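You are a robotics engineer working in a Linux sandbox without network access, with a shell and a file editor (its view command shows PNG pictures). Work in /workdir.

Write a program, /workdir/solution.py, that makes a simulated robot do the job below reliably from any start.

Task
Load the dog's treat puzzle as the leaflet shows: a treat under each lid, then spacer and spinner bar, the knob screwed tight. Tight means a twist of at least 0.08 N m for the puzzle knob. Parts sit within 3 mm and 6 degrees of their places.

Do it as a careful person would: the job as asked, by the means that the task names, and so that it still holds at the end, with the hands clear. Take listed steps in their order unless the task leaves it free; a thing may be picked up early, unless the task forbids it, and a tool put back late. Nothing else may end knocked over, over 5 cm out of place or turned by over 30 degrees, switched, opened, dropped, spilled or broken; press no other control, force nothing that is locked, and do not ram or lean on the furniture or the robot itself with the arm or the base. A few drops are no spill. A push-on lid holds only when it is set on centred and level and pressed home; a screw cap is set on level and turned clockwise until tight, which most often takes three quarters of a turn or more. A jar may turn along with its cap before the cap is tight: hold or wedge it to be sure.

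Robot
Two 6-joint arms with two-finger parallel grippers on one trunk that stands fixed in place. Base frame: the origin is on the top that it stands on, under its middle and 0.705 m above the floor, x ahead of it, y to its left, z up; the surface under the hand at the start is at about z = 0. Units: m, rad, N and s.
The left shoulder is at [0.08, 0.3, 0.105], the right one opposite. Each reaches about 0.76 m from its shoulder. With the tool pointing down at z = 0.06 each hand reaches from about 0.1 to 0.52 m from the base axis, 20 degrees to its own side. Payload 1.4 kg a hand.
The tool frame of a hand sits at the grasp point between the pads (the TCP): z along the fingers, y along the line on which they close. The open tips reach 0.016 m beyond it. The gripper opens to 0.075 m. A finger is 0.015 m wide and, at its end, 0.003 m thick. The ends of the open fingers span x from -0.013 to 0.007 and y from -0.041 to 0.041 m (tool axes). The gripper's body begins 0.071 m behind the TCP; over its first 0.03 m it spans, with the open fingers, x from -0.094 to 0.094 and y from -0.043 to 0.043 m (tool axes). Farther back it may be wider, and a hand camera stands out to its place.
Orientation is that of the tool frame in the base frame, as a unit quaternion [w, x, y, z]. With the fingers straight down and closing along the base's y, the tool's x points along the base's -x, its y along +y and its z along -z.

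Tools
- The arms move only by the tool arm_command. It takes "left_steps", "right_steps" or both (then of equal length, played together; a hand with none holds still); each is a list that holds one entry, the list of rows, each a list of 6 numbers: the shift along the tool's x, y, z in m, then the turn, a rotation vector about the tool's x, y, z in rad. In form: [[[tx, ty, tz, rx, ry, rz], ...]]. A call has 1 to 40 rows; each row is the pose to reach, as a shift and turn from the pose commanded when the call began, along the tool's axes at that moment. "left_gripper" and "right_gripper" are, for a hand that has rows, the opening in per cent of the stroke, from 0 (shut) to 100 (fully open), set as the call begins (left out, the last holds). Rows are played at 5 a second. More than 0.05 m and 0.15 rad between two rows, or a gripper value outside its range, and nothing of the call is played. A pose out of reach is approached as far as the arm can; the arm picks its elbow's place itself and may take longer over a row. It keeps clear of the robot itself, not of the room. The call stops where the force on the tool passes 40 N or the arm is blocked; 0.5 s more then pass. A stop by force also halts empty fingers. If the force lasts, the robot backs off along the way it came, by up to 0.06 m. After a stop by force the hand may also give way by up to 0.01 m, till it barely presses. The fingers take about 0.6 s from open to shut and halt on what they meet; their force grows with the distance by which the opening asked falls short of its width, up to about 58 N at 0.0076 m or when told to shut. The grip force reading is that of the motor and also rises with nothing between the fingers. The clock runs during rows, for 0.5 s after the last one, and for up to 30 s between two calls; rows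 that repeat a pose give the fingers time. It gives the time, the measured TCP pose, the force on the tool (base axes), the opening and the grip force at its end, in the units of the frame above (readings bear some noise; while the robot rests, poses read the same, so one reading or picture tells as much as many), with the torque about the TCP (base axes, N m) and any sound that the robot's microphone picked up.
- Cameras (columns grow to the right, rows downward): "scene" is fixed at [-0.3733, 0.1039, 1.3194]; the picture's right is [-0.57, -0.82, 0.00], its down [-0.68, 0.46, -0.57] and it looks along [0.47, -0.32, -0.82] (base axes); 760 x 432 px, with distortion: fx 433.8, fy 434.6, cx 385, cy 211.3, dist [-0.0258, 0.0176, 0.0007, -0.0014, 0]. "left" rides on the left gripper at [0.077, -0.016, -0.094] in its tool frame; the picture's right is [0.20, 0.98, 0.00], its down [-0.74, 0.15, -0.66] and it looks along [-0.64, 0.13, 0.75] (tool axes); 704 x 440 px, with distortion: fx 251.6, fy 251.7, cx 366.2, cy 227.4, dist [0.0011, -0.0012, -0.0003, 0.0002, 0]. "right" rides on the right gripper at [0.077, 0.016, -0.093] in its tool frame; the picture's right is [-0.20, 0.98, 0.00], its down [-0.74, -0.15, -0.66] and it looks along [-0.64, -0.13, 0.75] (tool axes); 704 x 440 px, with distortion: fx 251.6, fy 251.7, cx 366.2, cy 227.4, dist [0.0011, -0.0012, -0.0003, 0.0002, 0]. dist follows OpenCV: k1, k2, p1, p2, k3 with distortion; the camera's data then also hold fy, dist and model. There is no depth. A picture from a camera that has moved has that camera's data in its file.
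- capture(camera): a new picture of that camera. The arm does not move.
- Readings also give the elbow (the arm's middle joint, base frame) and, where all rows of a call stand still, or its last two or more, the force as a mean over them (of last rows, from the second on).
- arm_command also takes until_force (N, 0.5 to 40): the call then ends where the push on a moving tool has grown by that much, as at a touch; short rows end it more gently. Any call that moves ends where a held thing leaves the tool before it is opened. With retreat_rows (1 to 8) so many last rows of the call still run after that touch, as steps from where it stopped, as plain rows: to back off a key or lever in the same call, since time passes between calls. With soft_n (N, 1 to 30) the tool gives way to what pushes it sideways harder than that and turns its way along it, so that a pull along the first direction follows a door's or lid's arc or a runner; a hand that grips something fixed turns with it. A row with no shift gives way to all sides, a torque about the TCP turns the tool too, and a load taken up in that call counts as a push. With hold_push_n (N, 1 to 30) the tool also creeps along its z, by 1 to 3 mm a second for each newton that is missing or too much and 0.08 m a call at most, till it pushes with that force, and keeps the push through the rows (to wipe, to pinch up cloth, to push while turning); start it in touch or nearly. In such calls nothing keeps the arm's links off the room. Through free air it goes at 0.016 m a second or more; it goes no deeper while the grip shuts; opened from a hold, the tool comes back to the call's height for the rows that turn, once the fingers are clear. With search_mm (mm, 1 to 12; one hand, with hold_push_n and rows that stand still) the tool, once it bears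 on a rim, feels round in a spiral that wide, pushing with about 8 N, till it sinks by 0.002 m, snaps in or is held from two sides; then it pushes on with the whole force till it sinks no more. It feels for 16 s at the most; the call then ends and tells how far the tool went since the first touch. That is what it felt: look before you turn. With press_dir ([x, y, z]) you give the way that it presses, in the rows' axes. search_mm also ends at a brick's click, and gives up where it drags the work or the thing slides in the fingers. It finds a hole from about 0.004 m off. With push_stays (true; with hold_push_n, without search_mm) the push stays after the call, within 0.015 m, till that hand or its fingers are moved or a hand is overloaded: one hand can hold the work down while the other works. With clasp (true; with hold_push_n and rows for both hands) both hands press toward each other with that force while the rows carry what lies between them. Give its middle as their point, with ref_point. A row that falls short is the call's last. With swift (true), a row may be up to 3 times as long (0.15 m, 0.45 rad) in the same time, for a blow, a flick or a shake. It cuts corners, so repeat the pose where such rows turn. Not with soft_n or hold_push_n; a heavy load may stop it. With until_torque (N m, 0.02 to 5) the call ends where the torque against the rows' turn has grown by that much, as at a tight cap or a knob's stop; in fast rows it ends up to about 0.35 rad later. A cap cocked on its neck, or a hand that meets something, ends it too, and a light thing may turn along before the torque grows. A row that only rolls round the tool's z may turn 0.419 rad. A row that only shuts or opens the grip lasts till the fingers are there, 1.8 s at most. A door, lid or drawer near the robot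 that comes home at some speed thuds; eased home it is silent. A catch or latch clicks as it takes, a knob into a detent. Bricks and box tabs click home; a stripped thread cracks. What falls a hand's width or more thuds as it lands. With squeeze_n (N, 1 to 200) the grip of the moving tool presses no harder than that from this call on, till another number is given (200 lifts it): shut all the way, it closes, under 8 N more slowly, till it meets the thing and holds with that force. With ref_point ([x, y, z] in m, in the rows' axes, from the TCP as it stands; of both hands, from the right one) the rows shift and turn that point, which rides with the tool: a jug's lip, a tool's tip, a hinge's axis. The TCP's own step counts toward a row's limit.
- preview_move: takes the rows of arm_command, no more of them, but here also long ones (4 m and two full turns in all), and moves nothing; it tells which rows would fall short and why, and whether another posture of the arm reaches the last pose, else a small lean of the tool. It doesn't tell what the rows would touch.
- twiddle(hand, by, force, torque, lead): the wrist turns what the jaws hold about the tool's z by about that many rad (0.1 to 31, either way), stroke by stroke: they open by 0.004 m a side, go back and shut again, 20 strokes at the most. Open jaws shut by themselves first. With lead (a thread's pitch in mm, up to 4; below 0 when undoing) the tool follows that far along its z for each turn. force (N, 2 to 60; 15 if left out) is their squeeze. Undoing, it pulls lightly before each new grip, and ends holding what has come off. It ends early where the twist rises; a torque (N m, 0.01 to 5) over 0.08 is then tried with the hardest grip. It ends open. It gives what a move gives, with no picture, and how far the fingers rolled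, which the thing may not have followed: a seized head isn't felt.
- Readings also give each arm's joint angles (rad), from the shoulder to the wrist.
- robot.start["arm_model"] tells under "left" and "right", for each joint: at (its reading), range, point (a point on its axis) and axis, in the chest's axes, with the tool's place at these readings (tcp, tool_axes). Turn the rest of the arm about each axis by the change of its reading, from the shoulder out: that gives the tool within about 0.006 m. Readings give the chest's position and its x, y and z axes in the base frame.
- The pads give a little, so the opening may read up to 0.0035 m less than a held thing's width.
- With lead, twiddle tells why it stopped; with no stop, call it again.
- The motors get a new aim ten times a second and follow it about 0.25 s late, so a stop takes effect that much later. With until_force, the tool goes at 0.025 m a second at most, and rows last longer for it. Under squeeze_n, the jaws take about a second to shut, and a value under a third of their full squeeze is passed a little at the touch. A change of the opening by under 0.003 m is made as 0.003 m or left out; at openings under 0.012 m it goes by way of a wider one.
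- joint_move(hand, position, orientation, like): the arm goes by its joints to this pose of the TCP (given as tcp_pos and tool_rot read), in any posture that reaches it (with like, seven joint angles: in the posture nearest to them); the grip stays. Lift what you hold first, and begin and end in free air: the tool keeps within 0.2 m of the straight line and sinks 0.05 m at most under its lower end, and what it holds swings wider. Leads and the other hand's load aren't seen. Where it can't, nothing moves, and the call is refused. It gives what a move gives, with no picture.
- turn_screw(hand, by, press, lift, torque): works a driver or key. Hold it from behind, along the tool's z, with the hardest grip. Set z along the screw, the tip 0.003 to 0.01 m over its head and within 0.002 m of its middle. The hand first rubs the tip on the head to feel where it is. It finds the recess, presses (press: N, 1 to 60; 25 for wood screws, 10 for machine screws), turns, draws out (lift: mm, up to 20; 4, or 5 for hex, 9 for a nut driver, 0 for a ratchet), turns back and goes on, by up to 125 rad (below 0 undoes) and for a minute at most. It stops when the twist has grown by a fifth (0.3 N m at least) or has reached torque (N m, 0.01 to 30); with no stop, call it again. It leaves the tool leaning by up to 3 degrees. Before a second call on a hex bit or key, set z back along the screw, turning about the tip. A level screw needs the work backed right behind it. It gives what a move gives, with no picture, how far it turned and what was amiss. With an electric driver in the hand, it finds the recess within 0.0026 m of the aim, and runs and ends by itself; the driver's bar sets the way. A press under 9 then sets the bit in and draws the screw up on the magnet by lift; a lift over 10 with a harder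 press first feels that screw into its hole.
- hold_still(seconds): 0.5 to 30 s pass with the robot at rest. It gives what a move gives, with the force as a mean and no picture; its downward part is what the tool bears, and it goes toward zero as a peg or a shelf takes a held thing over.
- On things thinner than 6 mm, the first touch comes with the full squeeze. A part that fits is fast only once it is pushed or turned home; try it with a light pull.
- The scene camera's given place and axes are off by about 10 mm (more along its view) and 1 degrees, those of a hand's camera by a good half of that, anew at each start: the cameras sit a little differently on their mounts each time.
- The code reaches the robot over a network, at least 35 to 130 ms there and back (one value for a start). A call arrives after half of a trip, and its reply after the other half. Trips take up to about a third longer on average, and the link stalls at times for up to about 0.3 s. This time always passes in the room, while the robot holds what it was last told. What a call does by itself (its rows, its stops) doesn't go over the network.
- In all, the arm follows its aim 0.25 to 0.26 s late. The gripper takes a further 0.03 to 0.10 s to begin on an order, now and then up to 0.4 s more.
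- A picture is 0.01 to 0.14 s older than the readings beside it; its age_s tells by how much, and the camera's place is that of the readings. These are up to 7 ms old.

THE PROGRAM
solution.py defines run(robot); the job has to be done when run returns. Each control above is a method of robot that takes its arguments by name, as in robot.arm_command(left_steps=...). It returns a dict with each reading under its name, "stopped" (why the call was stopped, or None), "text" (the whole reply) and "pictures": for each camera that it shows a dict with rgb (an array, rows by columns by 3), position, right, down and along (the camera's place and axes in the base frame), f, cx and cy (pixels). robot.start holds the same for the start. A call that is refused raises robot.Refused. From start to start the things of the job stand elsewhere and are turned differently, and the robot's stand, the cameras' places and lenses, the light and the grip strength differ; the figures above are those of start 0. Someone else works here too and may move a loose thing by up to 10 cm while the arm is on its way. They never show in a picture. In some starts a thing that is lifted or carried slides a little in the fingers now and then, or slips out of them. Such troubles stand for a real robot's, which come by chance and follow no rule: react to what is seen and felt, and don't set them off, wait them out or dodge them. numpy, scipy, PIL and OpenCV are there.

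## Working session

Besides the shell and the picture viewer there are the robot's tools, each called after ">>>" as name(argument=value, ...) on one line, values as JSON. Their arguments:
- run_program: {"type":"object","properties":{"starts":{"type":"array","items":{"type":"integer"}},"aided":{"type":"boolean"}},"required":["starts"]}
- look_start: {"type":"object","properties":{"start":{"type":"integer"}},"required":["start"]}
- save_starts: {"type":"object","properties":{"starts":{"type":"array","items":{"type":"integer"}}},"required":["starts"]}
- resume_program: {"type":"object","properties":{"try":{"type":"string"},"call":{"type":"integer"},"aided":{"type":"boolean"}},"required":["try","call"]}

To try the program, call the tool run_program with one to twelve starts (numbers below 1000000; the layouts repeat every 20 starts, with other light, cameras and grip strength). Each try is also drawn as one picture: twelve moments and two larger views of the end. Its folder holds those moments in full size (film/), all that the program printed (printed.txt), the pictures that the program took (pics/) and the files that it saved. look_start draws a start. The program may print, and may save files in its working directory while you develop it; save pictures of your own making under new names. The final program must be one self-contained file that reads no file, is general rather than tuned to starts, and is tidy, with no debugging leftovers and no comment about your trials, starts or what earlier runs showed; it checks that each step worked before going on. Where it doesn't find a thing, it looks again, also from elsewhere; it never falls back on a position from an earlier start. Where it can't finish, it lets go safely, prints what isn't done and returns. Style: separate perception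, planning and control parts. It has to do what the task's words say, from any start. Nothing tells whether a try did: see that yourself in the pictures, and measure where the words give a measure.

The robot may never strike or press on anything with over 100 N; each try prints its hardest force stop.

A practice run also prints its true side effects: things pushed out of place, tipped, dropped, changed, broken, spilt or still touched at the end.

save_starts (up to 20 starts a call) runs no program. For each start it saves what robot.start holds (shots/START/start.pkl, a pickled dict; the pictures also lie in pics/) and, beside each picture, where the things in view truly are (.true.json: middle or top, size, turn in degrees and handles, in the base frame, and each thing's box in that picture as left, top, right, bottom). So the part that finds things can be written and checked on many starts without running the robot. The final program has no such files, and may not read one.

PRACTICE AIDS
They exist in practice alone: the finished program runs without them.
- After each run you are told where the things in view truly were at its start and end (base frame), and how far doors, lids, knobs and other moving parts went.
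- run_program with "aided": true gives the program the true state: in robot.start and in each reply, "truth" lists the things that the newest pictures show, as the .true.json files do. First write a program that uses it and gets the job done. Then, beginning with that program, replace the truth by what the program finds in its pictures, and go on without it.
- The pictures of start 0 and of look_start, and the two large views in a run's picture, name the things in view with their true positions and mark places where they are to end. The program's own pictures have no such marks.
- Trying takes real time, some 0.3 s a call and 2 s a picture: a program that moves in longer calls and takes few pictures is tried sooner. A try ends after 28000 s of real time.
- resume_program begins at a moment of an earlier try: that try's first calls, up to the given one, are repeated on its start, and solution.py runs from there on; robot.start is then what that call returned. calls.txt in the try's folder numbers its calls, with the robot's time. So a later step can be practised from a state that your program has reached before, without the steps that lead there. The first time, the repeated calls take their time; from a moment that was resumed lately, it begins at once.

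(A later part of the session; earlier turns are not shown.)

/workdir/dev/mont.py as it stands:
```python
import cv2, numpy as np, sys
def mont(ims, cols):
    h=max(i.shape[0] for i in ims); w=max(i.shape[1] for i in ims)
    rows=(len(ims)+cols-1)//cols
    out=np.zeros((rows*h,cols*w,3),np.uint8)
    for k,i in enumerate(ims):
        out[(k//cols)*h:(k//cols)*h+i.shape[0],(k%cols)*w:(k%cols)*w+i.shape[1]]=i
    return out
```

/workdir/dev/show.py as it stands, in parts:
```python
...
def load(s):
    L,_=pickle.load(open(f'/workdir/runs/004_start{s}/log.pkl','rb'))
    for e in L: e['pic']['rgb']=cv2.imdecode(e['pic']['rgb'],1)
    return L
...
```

>>> run_program(starts=[11,7], aided=true)

```text
start 11: the program ran to its end; ended at 420 s after 242 calls; force stops 0; side effects: none; picture: runs/008_start11/film.png
truly, at the start (base frame, m): round lid middle [0.396, 0.248, 0.027], turned -88.0 degrees; dog treat middle [0.294, -0.497, 0.018], turned -116.0 degrees; square lid middle [0.223, 0.354, 0.027], turned -116.0 degrees; dog treat middle [0.259, -0.472, 0.018], turned 85.0 degrees; triangular lid middle [0.19, 0.24, 0.023], turned -118.0 degrees; dog treat middle [0.303, -0.314, 0.018], turned -47.0 degrees; hexagonal lid middle [0.357, 0.37, 0.027], turned -91.0 degrees; dog treat middle [0.363, -0.24, 0.009], turned 85.0 degrees; wooden spacer middle [0.334, -0.414, 0.027], turned -76.0 degrees; spinner bar middle [0.53, 0.278, 0.017], turned -99.0 degrees; puzzle knob middle [0.523, -0.466, 0.017], turned -61.0 degrees; puzzle lid board middle [0.374, 0.302, 0.005], turned -88.0 degrees; dog treat board middle [0.374, -0.415, 0.005], turned -92.0 degrees; coffee pad middle [0.4, -0.625, 0.018], turned 0.0 degrees; coffee pad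 middle [0.4, -0.625, 0.006], turned 0.0 degrees; coffee mill middle [0.29, -0.72, 0.083], turned -90.0 degrees
truly, at the end (base frame, m): dog treat middle [0.294, -0.497, 0.018], turned -116.0 degrees; square lid middle [0.223, 0.354, 0.027], turned -116.0 degrees; dog treat middle [0.259, -0.472, 0.018], turned 85.0 degrees; triangular lid middle [0.19, 0.24, 0.023], turned -118.0 degrees; dog treat middle [0.303, -0.314, 0.018], turned -47.0 degrees; dog treat middle [0.363, -0.24, 0.009], turned 85.0 degrees; wooden spacer middle [0.317, -0.06, 0.055], turned 6.0 degrees; spinner bar middle [0.317, -0.059, 0.081], turned -90.0 degrees; puzzle knob middle [0.317, -0.06, 0.1], turned -94.0 degrees; dog treat board middle [0.374, -0.415, 0.005], turned -92.0 degrees; puzzle lid board middle [0.374, 0.302, 0.005], turned -88.0 degrees; coffee pad middle [0.4, -0.625, 0.018], turned 0.0 degrees; coffee pad middle [0.4, -0.625, 0.006], turned 0.0 degrees; treat puzzle middle [0.317, -0.06, 0.049], turned -90.0 degrees; coffee mill middle [0.29, -0.72, 0.083], turned -90.0 degrees; coffee mill drawer middle [0.268, -0.72, 0.032], slid to 0.0 (shut 0.0, open 0.075)
truly, parts that move: coffee mill crank turns from 0 (shut) to 360 (open) degrees: 0 at the start, 0 to 0 on the way, 0 at the end; coffee mill drawer slides from 0 (shut) to 75 (open) mm: 0 at the start, 0 to 0 on the way, 0 at the end
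 29.1 16.3] 0.27
192 314s   look_at [519.2 -150.2 16.0] 0.27
195 321s   look_at [518.8 29.8 15.9] 0.27
198 329s   look_at [384.3 -269.8 10.9] 0.18
201 336s   look_at [339.5 -330.5 16.3] 0.27
203 339s   look_at [338.5 209.5 16.1] 0.27
206 345s   look_at [159.5 -330.9 16.5] 0.27
208 350s   look_at [158.5 209.1 16.3] 0.27
211 361s   look_at [519.5 -330.2 16.1] 0.27
213 367s   look_at [518.5 209.8 15.9] 0.27
216 373s   look_at [339.9 -510.5 16.3] 0.27
219 379s   look_at [634.8 -386.2 12.0] 0.18
221 383s   look_at [628.0 -314.5 19.1] 0.21
223 387s   look_at [630.0 -375.1 19.2] 0.18
225 390s   look_at [633.7 -289.8 18.8] 0.18
225 390s   look_at [633.7 -289.8 18.8] 0.21
225 390s   look_at [630.0 -375.1 19.2] 0.21
227 392s   look_at [338.1 389.5 16.0] 0.27
230 398s   look_at [159.9 -510.9 16.5] 0.27
233 403s   look_at [158.1 389.1 16.2] 0.27
233 403s   look_at [519.9 -510.2 16.1] 0.27
235 407s   look_at [518.1 389.8 15.8] 0.27
238 413s GAVE UP no knob is to be found
242 420s END compute 41 s

start 7: the program ran to its end; ended at 505 s after 330 calls; force stops 0; side effects: none; picture: runs/008_start7/film.png
truly, at the start (base frame, m): round lid middle [0.397, 0.23, 0.027], turned -90.0 degrees; dog treat middle [0.146, -0.243, 0.009], turned -108.0 degrees; square lid middle [0.191, 0.335, 0.022], turned 93.0 degrees; dog treat middle [0.238, -0.386, 0.018], turned 23.0 degrees; triangular lid middle [0.28, 0.261, 0.027], turned 119.0 degrees; dog treat middle [0.31, -0.349, 0.018], turned -113.0 degrees; hexagonal lid middle [0.38, 0.425, 0.022], turned -27.0 degrees; dog treat middle [0.33, -0.239, 0.009], turned 100.0 degrees; wooden spacer middle [0.362, -0.398, 0.027], turned 18.0 degrees; spinner bar middle [0.535, 0.343, 0.017], turned -75.0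 degrees; puzzle knob middle [0.504, -0.436, 0.017], turned -165.0 degrees; puzzle lid board middle [0.377, 0.285, 0.005], turned -90.0 degrees; dog treat board middle [0.377, -0.405, 0.005], turned -90.0 degrees; treat puzzle middle [0.317, -0.06, 0.049], turned -90.0 degrees; puzzle leaflet middle [0.537, -0.06, 0.133], turned -90.0 degrees; coffee pad middle [0.4, -0.625, 0.018], turned 0.0 degrees
truly, at the end (base frame, m): round lid middle [0.397, 0.23, 0.027], turned -90.0 degrees; dog treat middle [0.146, -0.243, 0.009], turned -108.0 degrees; square lid middle [0.191, 0.335, 0.022], turned 92.0 degrees; dog treat middle [0.238, -0.386, 0.018], turned 23.0 degrees; triangular lid middle [0.28, 0.261, 0.027], turned 119.0 degrees; dog treat middle [0.31, -0.349, 0.018], turned -113.0 degrees; hexagonal lid middle [0.38, 0.425, 0.022], turned -27.0 degrees; dog treat middle [0.33, -0.239, 0.009], turned 100.0 degrees; wooden spacer middle [0.317, -0.06, 0.055], turned 87.0 degrees; spinner bar middle [0.317, -0.06, 0.081], turned -83.0 degrees; puzzle knob middle [0.285, -0.083, 0.045], turned -77.0 degrees; dog treat board middle [0.377, -0.405, 0.005], turned -90.0 degrees; puzzle lid board middle [0.377, 0.285, 0.005], turned -90.0 degrees; coffee pad middle [0.4, -0.625, 0.018], turned 0.0 degrees; coffee pad middle [0.4, -0.625, 0.006], turned 0.0 degrees; treat puzzle middle [0.317, -0.06, 0.049], turned -90.0 degrees
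truly, parts that move: coffee mill drawer slides from 0 (shut) to 75 (open) mm: 0 at the start, 0 to 0 on the way, 0 at the end; coffee mill crank turns from 0 (shut) to 360 (open) degrees: 0 at the start, 0 to 0 on the way, 0 at the end
at [44.1 65.1 11.4] 0.21
264 374s   look_at [632.5 185.0 12.8] 0.18
264 374s   look_at [632.5 185.0 12.8] 0.21
266 381s   look_at [339.4 -150.6 16.3] 0.27
269 388s   look_at [339.3 29.4 16.3] 0.27
271 391s   look_at [159.4 -150.7 16.5] 0.27
273 395s   look_at [159.3 29.3 16.5] 0.27
275 399s   look_at [519.4 -150.4 16.2] 0.27
277 403s   look_at [519.3 29.6 16.1] 0.27
284 409s   look_at [339.6 -330.6 16.4] 0.27
286 413s   look_at [339.2 209.4 16.3] 0.27
289 419s   look_at [159.6 -330.7 16.6] 0.27
293 425s   look_at [159.2 209.3 16.5] 0.27
296 437s   look_at [18.2 434.7 13.1] 0.18
305 454s   look_at [519.6 -330.4 16.2] 0.27
309 466s   look_at [519.2 209.6 16.1] 0.27
312 472s   look_at [339.7 -510.6 16.4] 0.27
315 478s   look_at [339.0 389.4 16.2] 0.27
318 483s   look_at [159.7 -510.7 16.6] 0.27
321 488s   look_at [159.0 389.3 16.4] 0.27
321 488s   look_at [519.7 -510.4 16.2] 0.27
323 492s   look_at [519.0 389.6 16.0] 0.27
326 498s GAVE UP no knob is to be found
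330 505s END compute 41 s
```

```bash
cd /workdir; sed -n '/== TASK spacer/,$p' runs/008_start11/printed.txt | grep -v look_at | cut -c1-520 | head -70
```

```text
 39  54s == TASK spacer
 42  69s   plan ('right', 0.2, 'lean', '[6.0]', '') [337.4 -417.2 26.9] ev 0.73 err [3.4 -3.2 -0.1] yaw - tilt 0/0
 44  72s   plan ('right', 0.1, 'lean', '[6.0]', '') [338.3 -418.5 26.9] ev 0.73 err [4.3 -4.5 -0.1] yaw - tilt 0/0
 48  78s   grip w 22.7 f 21.8
 50  80s   load True loc False hand [-0.1 -0.2 11.3] puz [16.4 -352.4 40.2] tilt [0.6] w 23.0 err [4.2 -2.9 0.5] yaw - tilt 1/1
 52  85s   load True loc 4 hand [-0.1 -0.2 11.2] puz [0.5 -0.8 88.6] tilt [0.6] w 23.0 err [3.3 0.9 -1.2] yaw - tilt 1/0
 56  89s   load True loc 1 hand [-0.1 -0.2 11.1] puz [0.3 -0.8 81.5] tilt [0.1] w 23.0 err [3.0 0.9 -1.3] yaw - tilt 0/0
 60  93s   load True loc 1 hand [-0.1 -0.2 11.0] puz [-1.0 1.0 81.6] tilt [0.1] w 23.0 err [2.7 0.7 -1.1] yaw - tilt 0/0
 64  96s   load True loc 7 hand [-0.1 -0.2 11.0] puz [2.0 -1.1 81.4] tilt [0.3] w 23.0 err [2.8 0.7 -1.4] yaw - tilt 0/1
 68 100s   load True loc 3 hand [-0.2 -0.2 11.0] puz [-1.1 2.0 82.0] tilt [0.2] w 23.0 err [2.6 0.8 -1.7] yaw - tilt 0/1
 71 104s   lowered to 59.1 of 46.0 F [1.6, 2.2, 7.8]
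 72 104s   load True loc 5 hand [-0.1 -0.2 11.0] puz [-0.5 -3.1 77.5] tilt [1.3] w 23.0 err [3.2 0.7 -1.2] yaw - tilt 1/2
 74 106s   load True loc 3 hand [-0.1 -0.2 10.9] puz [-1.6 -4.1 80.7] tilt [1.0] w 23.0 err [3.2 0.8 -1.1] yaw - tilt 1/1
 78 110s   load True loc 5 hand [-0.2 -0.2 10.9] puz [0.4 -0.9 81.1] tilt [0.2] w 23.0 err [3.1 1.0 -1.7] yaw - tilt 0/1
 82 113s   load True loc 3 hand [-0.2 -0.2 10.9] puz [-0.7 0.3 81.9] tilt [0.2] w 23.0 err [3.0 1.2 -0.9] yaw - tilt 0/0
 86 117s   load True loc 1 hand [-0.2 -0.2 10.9] puz [-0.0 0.0 80.4] tilt [0.2] w 23.0 err [2.7 1.0 -1.4] yaw - tilt 0/1
 87 119s   lowered to 46.0 of 46.0 F [1.6, 0.4, 1.1]
 88 121s   lowered to 1.1 of -2.5 F [2.3, 3.7, 1.4]
 89 121s   load False loc 12 hand [-0.2 -0.2 10.9] puz [1.1 0.9 17.6] tilt [1.0] w 23.0 err [2.9 0.9 -1.1] yaw - tilt 1/2
 94 126s   measured spacer sup 0.40 share 0.78 [0.1 -0.5 1.6] [0.8 -0.6 0.3] err [2.0 -0.6 1.0] yaw - tilt 1/0 puzzle [318.9 -60.1 36.3] [0.1] true [0.317, -0.06] -90.0
 94 126s == TASK spinner bar
 97 133s   plan ('left', 1.8, 'lean', '[12.0]', '') [532.1 279.5 15.2] ev 0.72 err [2.1 1.5 -1.8] yaw [0.4] tilt 0/0
 99 138s   plan ('left', 1.4, 'lean', '[12.0]', '') [529.8 275.2 15.2] ev 0.78 err [-0.2 -2.8 -1.8] yaw [0.1] tilt 0/0
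104 146s   grip w 25.5 f 22.3
106 148s   load True loc 0 hand [0.2 0.3 12.7] puz [216.6 343.8 29.0] tilt [1.0] w 25.0 err [-0.4 -2.4 0.6] yaw [-0.2] tilt 1/0
108 154s   load True loc 19 hand [0.3 0.3 12.5] puz [5.8 0.9 74.1] tilt [1.0] w 25.0 err [0.9 -0.9 -2.8] yaw [0.5] tilt 1/1
112 158s   load True loc 4 hand [0.3 0.3 12.5] puz [0.0 -0.6 69.3] tilt [0.6] w 25.0 err [1.1 -1.6 -3.6] yaw [0.2] tilt 1/0
113 160s   lowered to 10.2 of 9.8 F [3.0, -3.4, 3.0]
114 162s   lowered to -1.2 of -2.5 F [2.5, -2.1, 0.9]
115 162s   load True loc 6 hand [0.2 0.3 12.3] puz [-0.2 0.3 41.8] tilt [0.1] w 25.0 err [1.0 -2.0 -3.1] yaw [0.1] tilt 0/0
118 165s   measured spinner bar sup 0.72 share 0.78 [0.1 0.5 0.9] [0.2 0.4 0.2] err [1.0 -2.0 -1.7] yaw [0.3] tilt 1/0 puzzle [317.8 -61.6 36.1] [0.1] true [0.317, -0.06] -90.0
118 165s == TASK knob
123 174s   plan ('right', 3.4, 'lean', '[17.9]', 'relay') [525.1 -470.5 17.2] ev 0.72 err [2.1 -4.5 0.2] yaw - tilt 0/0
125 177s   plan ('right', 3.4, 'lean', '[17.9]', 'relay') [525.0 -469.4 17.2] ev 0.71 err [2.0 -3.4 0.2] yaw - tilt 0/0
129 185s   grip w 28.3 f 22.0
133 188s   load True loc False hand [-1.1 -0.1 14.2] puz [195.5 -400.1 26.4] tilt [2.2] w 28.0 err [3.4 -4.2 -0.2] yaw - tilt 2/0
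133 188s   set_down [359.7 -379.9 17.8] [6.0]
135 191s   load True loc False hand [-0.5 -0.2 13.0] puz [34.1 -317.2 7.9] tilt [5.1] w 28.0 err [3.7 -3.8 0.4] yaw - tilt 5/3
139 196s   plan ('right', 0.3, 'lean', '[0.0]', '') [356.3 -379.5 17.0] ev 0.75 err [3.3 -4.5 -0.0] yaw - tilt 0/0
141 198s   plan ('right', 0.2, 'lean', '[0.0]', '') [355.2 -378.2 16.9] ev 0.82 err [2.2 -3.2 -0.1] yaw - tilt 0/0
145 205s   grip w 28.0 f 20.8
147 206s   load True loc False hand [-0.1 -0.1 14.0] puz [36.5 -316.9 29.5] tilt [1.4] w 28.0 err [2.1 -3.4 -0.1] yaw - tilt 1/0
149 211s   load True loc 2 hand [-0.7 -0.3 14.8] puz [-2.5 -0.2 80.1] tilt [0.4] w 28.0 err [2.4 -0.7 -1.7] yaw - tilt 0/1
153 215s   load True loc 1 hand [-1.0 -0.3 15.3] puz [1.6 0.5 70.1] tilt [0.2] w 28.0 err [2.4 -1.1 -1.8] yaw - tilt 0/1
157 218s   load True loc 0 hand [-1.3 -0.4 15.6] puz [0.0 -0.3 71.3] tilt [0.2] w 28.0 err [2.9 -0.9 -2.6] yaw - tilt 0/1
158 220s   lowered to 6.0 of 1.8 F [4.4, 3.8, 3.9]
159 220s   load True loc 1 hand [-1.5 -0.3 15.9] puz [1.9 0.8 61.6] tilt [0.5] w 28.0 err [2.7 -0.7 -2.3] yaw - tilt 0/0
160 251s STOPPED twiddle the arm has no room for the strokes
160 251s twiddle time: 251.4 | left_tcp_pos: [0.225, 0.38, 0.1708] | left_tool_rot: [0.154, -0.236, 0.96, 0.004] | left_wrist_force: [-1.5, -0.6, -0.7] | left_wrist_torque: [-0.02, 0.06, 0.01] | left_gripper_width: 0.0745 | left_finger_force: 0.1 | left_joint angles: [-0.515, -0.426, 0.0, 1.965, 1.302, 1.496, -0.023] | left_elbow: [-0.0171, 0.256, 0.3452] | right_tcp_pos: [0.3168, -0.0647, 0.1036] | right_tool_rot: [-0.007, 0.655, 0.755, 0.005] | right_wr
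160 251s SETBACK the arm has no room for the strokes
238 413s GAVE UP no knob is to be found
242 420s END compute 41 s
                                                                                                                                                                                                                                                                                                                                                                                                                                                                                                                                        
```

```bash
cd /workdir && sed -n '/== TASK spacer/,$p' runs/008_start7/printed.txt | grep -v look_at | cut -c1-520 | head -90
```

```text
 29  47s == TASK spacer
 32  62s   plan ('right', 0.2, 'lean', '[6.0]', '') [365.2 -402.0 26.9] ev 0.69 err [3.2 -4.0 -0.1] yaw - tilt 0/0
 34  65s   plan ('right', 0.2, 'lean', '[6.0]', '') [366.7 -402.7 26.8] ev 0.70 err [4.7 -4.7 -0.2] yaw - tilt 0/0
 38  72s   grip w 22.8 f 21.1
 40  73s   load True loc False hand [0.6 -0.5 12.3] puz [42.9 -341.8 39.1] tilt [0.4] w 23.0 err [3.6 -4.4 -0.5] yaw - tilt 0/0
 44  79s   load True loc 5 hand [1.0 -0.4 12.1] puz [0.7 1.6 90.6] tilt [0.9] w 23.0 err [4.0 0.4 -0.9] yaw - tilt 1/0
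 48  83s   load True loc 1 hand [0.9 -0.5 12.1] puz [0.1 0.7 81.8] tilt [0.3] w 23.0 err [3.4 0.6 -0.7] yaw - tilt 0/1
 51  85s   load True loc 2 hand [0.8 -0.5 12.1] puz [0.6 0.5 82.0] tilt [0.1] w 23.0 err [3.9 0.5 -1.5] yaw - tilt 0/1
 55  89s   load True loc 1 hand [0.7 -0.5 12.1] puz [-0.6 -0.3 80.8] tilt [0.3] w 23.0 err [3.7 0.7 -1.6] yaw - tilt 0/1
 56  91s   lowered to 46.7 of 46.0 F [-2.5, -4.0, -2.6]
 57  94s   lowered to -0.4 of -2.5 F [4.2, 4.0, 2.3]
 58  94s   load False loc 6 hand [0.7 -0.5 12.1] puz [1.3 0.8 17.4] tilt [0.6] w 23.0 err [3.5 0.7 -1.1] yaw - tilt 1/2
 61  97s   measured spacer sup 0.35 share 0.51 [1.2 0.2 -0.6] [1.0 1.5 0.2] err [3.5 0.1 -1.0] yaw - tilt 2/0 puzzle [319.3 -60.1 36.5] [0.1] true [0.317, -0.06] -90.0
 61  97s == TASK spinner bar
 64 104s   plan ('left', 1.9, 'lean', '[12.0]', '') [536.1 346.0 14.9] ev 0.70 err [1.1 3.0 -2.1] yaw [-0.2] tilt 0/0
 71 112s   plan ('left', 1.4, 'lean', '[12.0]', '') [535.7 344.4 15.2] ev 0.78 err [0.7 1.4 -1.8] yaw [0.2] tilt 0/0
 81 123s   grip w 25.5 f 25.9
 83 125s   load True loc 3 hand [-0.3 0.3 12.8] puz [218.6 415.0 29.8] tilt [0.7] w 25.0 err [0.3 0.5 -0.3] yaw [-0.3] tilt 1/0
 85 131s   load True loc 6 hand [-1.3 0.8 13.9] puz [3.1 1.1 77.2] tilt [1.0] w 25.0 err [2.3 -1.5 -3.3] yaw [-0.3] tilt 1/0
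 94 138s   load True loc 2 hand [-1.4 0.9 14.0] puz [-1.2 -0.9 67.9] tilt [0.6] w 25.0 err [2.0 -1.5 -3.6] yaw [-0.7] tilt 1/1
103 146s   load True loc 1 hand [-1.5 0.9 14.1] puz [-0.2 1.4 67.3] tilt [0.3] w 25.0 err [2.0 -2.3 -4.1] yaw [-0.7] tilt 0/2
110 150s   load True loc 1 hand [-1.9 1.0 14.5] puz [0.7 -0.6 69.4] tilt [0.1] w 25.0 err [2.0 -2.3 -4.0] yaw [-0.7] tilt 0/1
119 158s   load True loc 1 hand [-2.0 1.0 14.7] puz [-1.5 -0.4 69.1] tilt [0.1] w 25.0 err [1.7 -3.2 -4.3] yaw [0.0] tilt 0/2
123 163s   lowered to 20.9 of 9.8 F [3.4, -4.6, 7.3]
129 166s   load True loc 5 hand [-2.1 1.0 14.8] puz [0.6 1.2 64.0] tilt [1.4] w 25.0 err [1.9 -2.7 -4.5] yaw [-0.6] tilt 1/1
136 171s   load True loc 2 hand [-2.2 1.0 14.9] puz [0.2 1.6 66.2] tilt [1.1] w 25.0 err [2.6 -3.3 -4.2] yaw [-0.6] tilt 1/1
140 175s   load True loc 4 hand [-2.2 1.0 14.9] puz [0.7 1.4 69.4] tilt [0.2] w 25.0 err [2.0 -2.5 -5.1] yaw [-0.7] tilt 0/1
144 178s   load True loc 1 hand [-2.3 1.0 15.0] puz [-1.7 0.0 67.9] tilt [0.2] w 25.0 err [1.6 -2.9 -4.6] yaw [-0.0] tilt 0/2
153 186s   load True loc 1 hand [-2.3 1.0 15.0] puz [0.8 1.0 71.1] tilt [0.1] w 25.0 err [2.2 -2.9 -4.4] yaw [-0.7] tilt 0/2
162 193s   load True loc 10 hand [-2.3 1.0 15.0] puz [-2.3 -0.7 68.1] tilt [0.2] w 25.0 err [2.0 -2.6 -4.3] yaw [-0.2] tilt 0/2
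166 198s   lowered to 11.9 of 9.8 F [2.0, -2.7, 0.9]
167 199s   lowered to -1.5 of -2.5 F [4.9, -5.4, 1.1]
173 203s   load True loc 3 hand [-2.9 1.1 15.2] puz [1.0 -2.2 40.6] tilt [0.6] w 25.0 err [2.4 -4.3 -4.8] yaw [-0.6] tilt 1/1
181 209s   measured spinner bar sup 0.70 share 0.72 [0.7 -2.4 -2.4] [-0.6 0.4 1.4] err [1.9 -3.5 -4.7] yaw [-0.5] tilt 1/0 puzzle [318.2 -61.1 36.6] [0.1] true [0.317, -0.06] -90.0
181 209s == TASK knob
189 221s   plan ('right', 0.9, 'lean', '[0.0]', '') [506.6 -441.2 16.8] ev 0.59 err [2.6 -5.2 -0.2] yaw - tilt 0/0
196 229s   plan ('right', 0.5, 'lean', '[0.0]', '') [504.7 -441.9 16.8] ev 0.57 err [0.7 -5.9 -0.2] yaw - tilt 0/0
206 240s   grip w 28.2 f 20.9
210 243s   load True loc False hand [-0.4 -0.6 12.8] puz [187.0 -381.2 31.6] tilt [1.5] w 28.0 err [0.0 -4.9 -1.1] yaw - tilt 1/1
213 252s   load True loc 3 hand [-2.2 -0.9 15.5] puz [2.7 2.1 78.8] tilt [3.2] w 28.0 err [3.9 -0.0 -3.6] yaw - tilt 3/3
217 256s   load True loc 0 hand [-2.7 -1.1 16.2] puz [0.6 0.9 72.2] tilt [0.5] w 28.0 err [4.7 0.7 -4.2] yaw - tilt 0/6
220 259s   load True loc 0 hand [-3.1 -1.1 16.5] puz [-0.6 0.7 70.7] tilt [0.1] w 28.0 err [4.6 0.5 -4.8] yaw - tilt 0/5
224 262s   load True loc 5 hand [-3.1 -1.1 16.5] puz [0.9 -1.4 71.0] tilt [0.3] w 28.0 err [5.0 1.5 -4.4] yaw - tilt 0/5
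228 265s   load True loc 3 hand [-3.2 -1.2 16.7] puz [-1.6 2.3 71.7] tilt [0.2] w 28.0 err [5.5 1.1 -4.8] yaw - tilt 0/5
232 270s   lowered to 6.6 of 1.8 F [1.4, 0.1, 3.0]
233 270s   load True loc 1 hand [-3.4 -1.1 16.8] puz [-0.2 -1.6 62.8] tilt [0.4] w 28.0 err [4.9 1.2 -5.6] yaw - tilt 0/5
234 324s STOPPED twiddle the grip shut on nothing
234 324s twiddle time: 324.3 | left_tcp_pos: [0.2264, 0.376, 0.1717] | left_tool_rot: [0.137, -0.252, 0.958, 0.005] | left_wrist_force: [0.3, -0.5, 0.4] | left_mean force: [0.19, -0.13, 0.28] | left_wrist_torque: [-0.01, 0.0, 0.0] | left_gripper_width: 0.0751 | left_finger_force: 0.0 | left_joint angles: [-0.485, -0.398, 0.0, 1.943, 1.326, 1.518, 0.037] | left_elbow: [-0.0131, 0.2621, 0.3479] | right_tcp_pos: [0.3132, -0.0543, 0.1034] | right_tool_rot: [0
234 324s SETBACK the grip shut on nothing
253 357s SETBACK the hand cannot get there
326 498s GAVE UP no knob is to be found
330 505s END compute 41 s
                                                                                                                                                                                                                                                                                                                                                                                                                                                                                                                                        
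```

```bash
cd /workdir && python - <<'E'
import pickle
for s in (11,7):
    st,L=pickle.load(open(f'runs/008_start{s}/log.pkl','rb'))
    for i,e in enumerate(L):
        if e['ev']=='call' and e['name']=='twiddle':
            prev=[x for x in L[:i] if x['ev']=='call' and x['name']!='capture'][-1]
            print(s,'before',{k:v for k,v in prev['reply'].items() if k.startswith('right')})
            print('\n'.join(l for l in e['reply']['text'].split('\n') if not l.startswith('left')))
            print([k for k in e['reply'] if not k.startswith(('left','right'))])
            print([t for t in e['reply'].get('truth',[]) if 'knob' in t['name'] or 'bar' in t['name']])
E
ls runs/008_start11 runs/008_start11/film; ls -la --time-style=full-iso runs/008_start11/printed.txt runs/008_start7/printed.txt runs/008_start11/pics | head -8; ls runs
```

```text
11 before {'right_tcp_pos': [0.3175, -0.058, 0.1149], 'right_tool_rot': [0.012, -0.273, 0.962, 0.017], 'right_wrist_force': [4.4, 3.8, 3.9], 'right_wrist_torque': [-0.11, 0.07, -0.01], 'right_gripper_width': 0.028, 'right_finger_force': 20.7, 'right_joint angles': [0.724, 0.454, 0.0, 1.302, 1.349, 1.552, 0.173], 'right_elbow': [0.162, -0.21, 0.3421], "right joints allow a turn about the tool's z of": [1.92, -2.269]}
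time: 251.4
right_tcp_pos: [0.3168, -0.0647, 0.1036]
right_tool_rot: [-0.007, 0.655, 0.755, 0.005]
right_wrist_force: [-0.2, 0.9, 0.5]
right_wrist_torque: [-0.02, -0.08, 0.01]
right_gripper_width: 0.0283
right_finger_force: 14.6
right_joint angles: [0.623, 0.201, 0.0, 1.693, 1.243, 1.557, 2.053]
right_elbow: [0.1191, -0.258, 0.3639]
chest position: [0.0, -0.0, 0.1049]
chest axes: [[1.0, 0.0, 0.0], [0.0, 1.0, 0.0], [0.0, 0.0, 1.0]]
fingers rolled: 1.623
strokes: 5
stopped: the arm has no room for the strokes
['stopped', 'text', 'time', 'chest position', 'chest axes', 'fingers rolled', 'strokes', 'truth', 'pictures']
[{'name': 'spinner bar', 'centre': [0.317, -0.059, 0.081], 'size': [0.17, 0.026, 0.016], 'yaw': -90.0, 'tilt': 0, 'foot_top_z': [0.073, 0.089]}, {'name': 'puzzle knob', 'centre': [0.317, -0.06, 0.1], 'size': [0.029, 0.029, 0.016], 'yaw': -94.0, 'tilt': 0, 'foot_top_z': [0.092, 0.108]}]
7 before {'right_tcp_pos': [0.3129, -0.0567, 0.1169], 'right_tool_rot': [0.039, -0.413, 0.909, 0.029], 'right_wrist_force': [1.4, 0.1, 3.0], 'right_wrist_torque': [-0.03, -0.01, 0.0], 'right_gripper_width': 0.0282, 'right_finger_force': 21.4, 'right_joint angles': [0.764, 0.389, 0.0, 1.379, 1.279, 1.541, -0.087], 'right_elbow': [0.147, -0.2171, 0.3489], "right joints allow a turn about the tool's z of": [2.269, -1.92]}
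time: 324.3
right_tcp_pos: [0.3132, -0.0543, 0.1034]
right_tool_rot: [0.011, 0.114, 0.993, 0.042]
right_wrist_force: [0.8, 0.3, 0.5]
right_mean force: [0.11, 0.65, -0.02]
right_wrist_torque: [-0.28, 0.2, 0.03]
right_gripper_width: 0.0075
right_finger_force: 38.4
right_joint angles: [0.653, 0.342, 0.0, 1.51, 1.215, 1.525, 0.883]
right_elbow: [0.1458, -0.2341, 0.354]
chest position: [0.0, -0.0, 0.1049]
chest axes: [[1.0, 0.0, 0.0], [0.0, 1.0, 0.0], [0.0, 0.0, 1.0]]
fingers rolled: 0.279
strokes: 1
stopped: the grip shut on nothing
['stopped', 'text', 'time', 'chest position', 'chest axes', 'fingers rolled', 'strokes', 'truth', 'pictures']
[{'name': 'spinner bar', 'centre': [0.317, -0.059, 0.081], 'size': [0.17, 0.026, 0.016], 'yaw': -83.0, 'tilt': 0, 'foot_top_z': [0.073, 0.089]}, {'name': 'puzzle knob', 'centre': [0.285, -0.083, 0.045], 'size': [0.029, 0.029, 0.016], 'yaw': -77.0, 'tilt': 180, 'foot_top_z': [0.037, 0.053]}]
runs/008_start11:
calls.txt
film
film.png
log.pkl
pics
printed.txt
solution.py

runs/008_start11/film:
00_0s.png
01_26s.png
02_45s.png
03_78s.png
04_96s.png
05_121s.png
06_146s.png
07_183s.png
08_216s.png
09_299s.png
10_356s.png
11_420s.png
-rw-r--r-- 1 agent agent  9124 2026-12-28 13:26:52.586314489 +0000 runs/008_start11/printed.txt
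-rw-r--r-- 1 agent agent  9129 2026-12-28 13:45:17.250367298 +0000 runs/008_start7/printed.txt

runs/008_start11/pics:
total 39944
drwxr-xr-x 2 agent agent  12288 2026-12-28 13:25:55.646745941 +0000 .
drwxr-xr-x 4 agent agent   4096 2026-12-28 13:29:38.834322436 +0000 ..
-rw-r--r-- 1 agent agent    277 1970-01-01 00:00:00.000000000 +0000 000_left.json
002_start0
003_start1
003_start2
003_start7
004_start0
004_start1
004_start10
004_start12
004_start13
004_start16
004_start18
004_start3
004_start4
004_start5
004_start6
004_start9
005_start0
006_start0
006_start1
006_start10
006_start13
006_start14
006_start3
006_start5
006_start7
008_start11
008_start7
```

View /workdir/runs/008_start11/film.png

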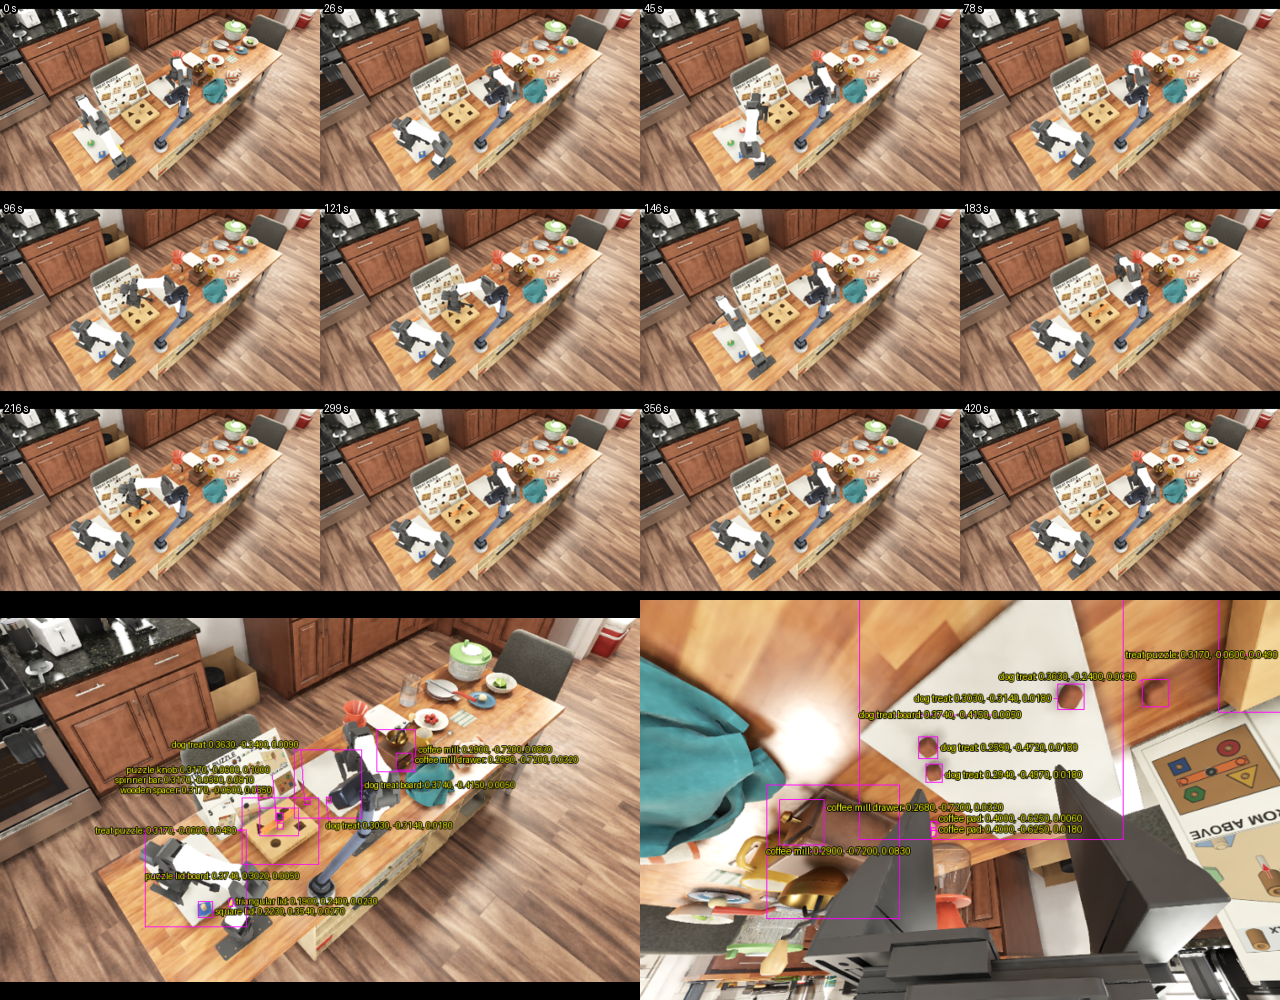

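```bash
cd /workdir && cat dev/rv.py; cat runs/008_start11/calls.txt | sed -n '156,166p' | cut -c1-200
```

```text
"""view logged looks: rv.py RUNDIR n1 n2 ... [-z zoom]"""
from lib import *
import os
KN={k.name:k for k in KINDS}
def rundir(d):
    return d if d.startswith('/') else glob.glob('/workdir/runs/%s'%(d if 'start' in d else '%03d_start%s'%(int(d.split(':')[0]),d.split(':')[1])))[0]
def loadlog(d):
    start,L=pickle.load(open(rundir(d)+'/log.pkl','rb')); return start,L
def picture(d,L,n):
    c=[e for e in L if e['ev']=='call' and e['n']==n][0]; side=c['args']['camera']; p=dict(c['reply']['pictures'][side])
    k=sum(e['ev']=='call' and e['name']=='capture' and e['n']<n for e in L); f=picfiles(rundir(d))[k]; assert side in f
    p['rgb']=np.ascontiguousarray(cv2.imread(f)[...,::-1]); return p
@lru_cache(None)
def picfiles(d): return sorted([f for f in glob.glob(d+'/pics/*.png') if '/000_' not in f],key=lambda f:int(f.split('/')[-1].split('_')[0]))
CAST={}
def cast_of(d,L,side):
    if (rundir(d),side) not in CAST:
        CAST[rundir(d),side]=colour_cast([View(picture(d,L,c['n']),None) for c in [c for c in L if c['ev']=='call' and c['name']=='capture' and c['args']['camera']==side][:6]])
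    return CAST[rundir(d),side]
def logged(d,L,n):
    """view, look event, load (kind,pose) for the last look at or before call n"""
    e=[e for e in L if e['ev']=='look' and e['n']<=n][-1]; p=picture(d,L,max(c['n'] for c in L if c['ev']=='call' and c['name']=='capture' and c['n']<=e['n'])); v=Snapshot(p,cast_of(d,L,e['side']),e['side'],e['joints'],e['opening'],None); v.camera,v.tool,v.rgb=e['camera'],e['tool'],p['rgb']
    load=e['load'] and (KN[e['load'][0]],e['load'][1])
    for x in L:
        if x['ev']=='load' and x['n']==e['n']: load=(KN[x['kind']],x['pose'])
    v.screens=[(gripper(v.opening),v.tool)]+([(load[0].shape,v.tool@load[1])] if load else [])+[(PUZZLE,e['puzzle'])]+[(KN[k].shape,e['puzzle']@T) for k,T in e['fitted']]
    return v,e,load
if __name__=='__main__':
    a=sys.argv[1:]; z=1; raw='-r' in a; a=[x for x in a if x!='-r']
    if '-z' in a: i=a.index('-z'); z=float(a[i+1]); del a[i:i+2]
    ims=[]
    for x in a:
        if not x.isdigit(): d=x; start,L=loadlog(d); continue
        v,e,load=logged(d,L,int(x)); items=[] if raw else [(s,T,(0,255,0) if s is not (load and load[0].shape) else (255,0,255)) for s,T in v.screens]
        box=None
        if z>1: c=v.project(apply(v.tool,[[0,0,.02]]))[0]; box=(c[0]-250/z,c[1]-220/z,500/z,400/z)
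        ims.append(label(draw(v,v.rgb,items,z,box),'%s #%d %s'%(d[-12:],e['n'],e['located'])))
    save(ims,2 if z==1 else 3)
156 218.3 s arm_command
157 218.3 s capture
158 220.0 s arm_command
159 220.1 s capture
160 251.4 s twiddle
161 252.4 s arm_command
162 254.0 s arm_command
163 254.7 s joint_move
164 260.5 s arm_command
165 260.6 s capture
166 263.5 s arm_command
```

```bash
cd /workdir/dev && grep -n "def save" -A8 lib.py; python rv.py 8:11 147 149 159 8:7 210 213 233 -z 2.5
```

```text
23:def save(ims,cols,name='a'): cv2.imwrite(f'/workdir/view/{name}.png',mont(ims,cols))
24-def read_tool(r,side):
25-    q=r[side+'_tool_rot']; return pose(Rotation.from_quat([q[1],q[2],q[3],q[0]]).as_matrix(),r[side+'_tcp_pos'])
26-BYNAME={'dog treat':TREAT,'wooden spacer':SPACER,'spinner bar':BAR,'puzzle knob':KNOB,**{k.name:k for k in LIDS.values()}}
27-import os
28-if os.path.exists('/workdir/view/a.png') and not os.environ.get('KEEP'): os.remove('/workdir/view/a.png')
```

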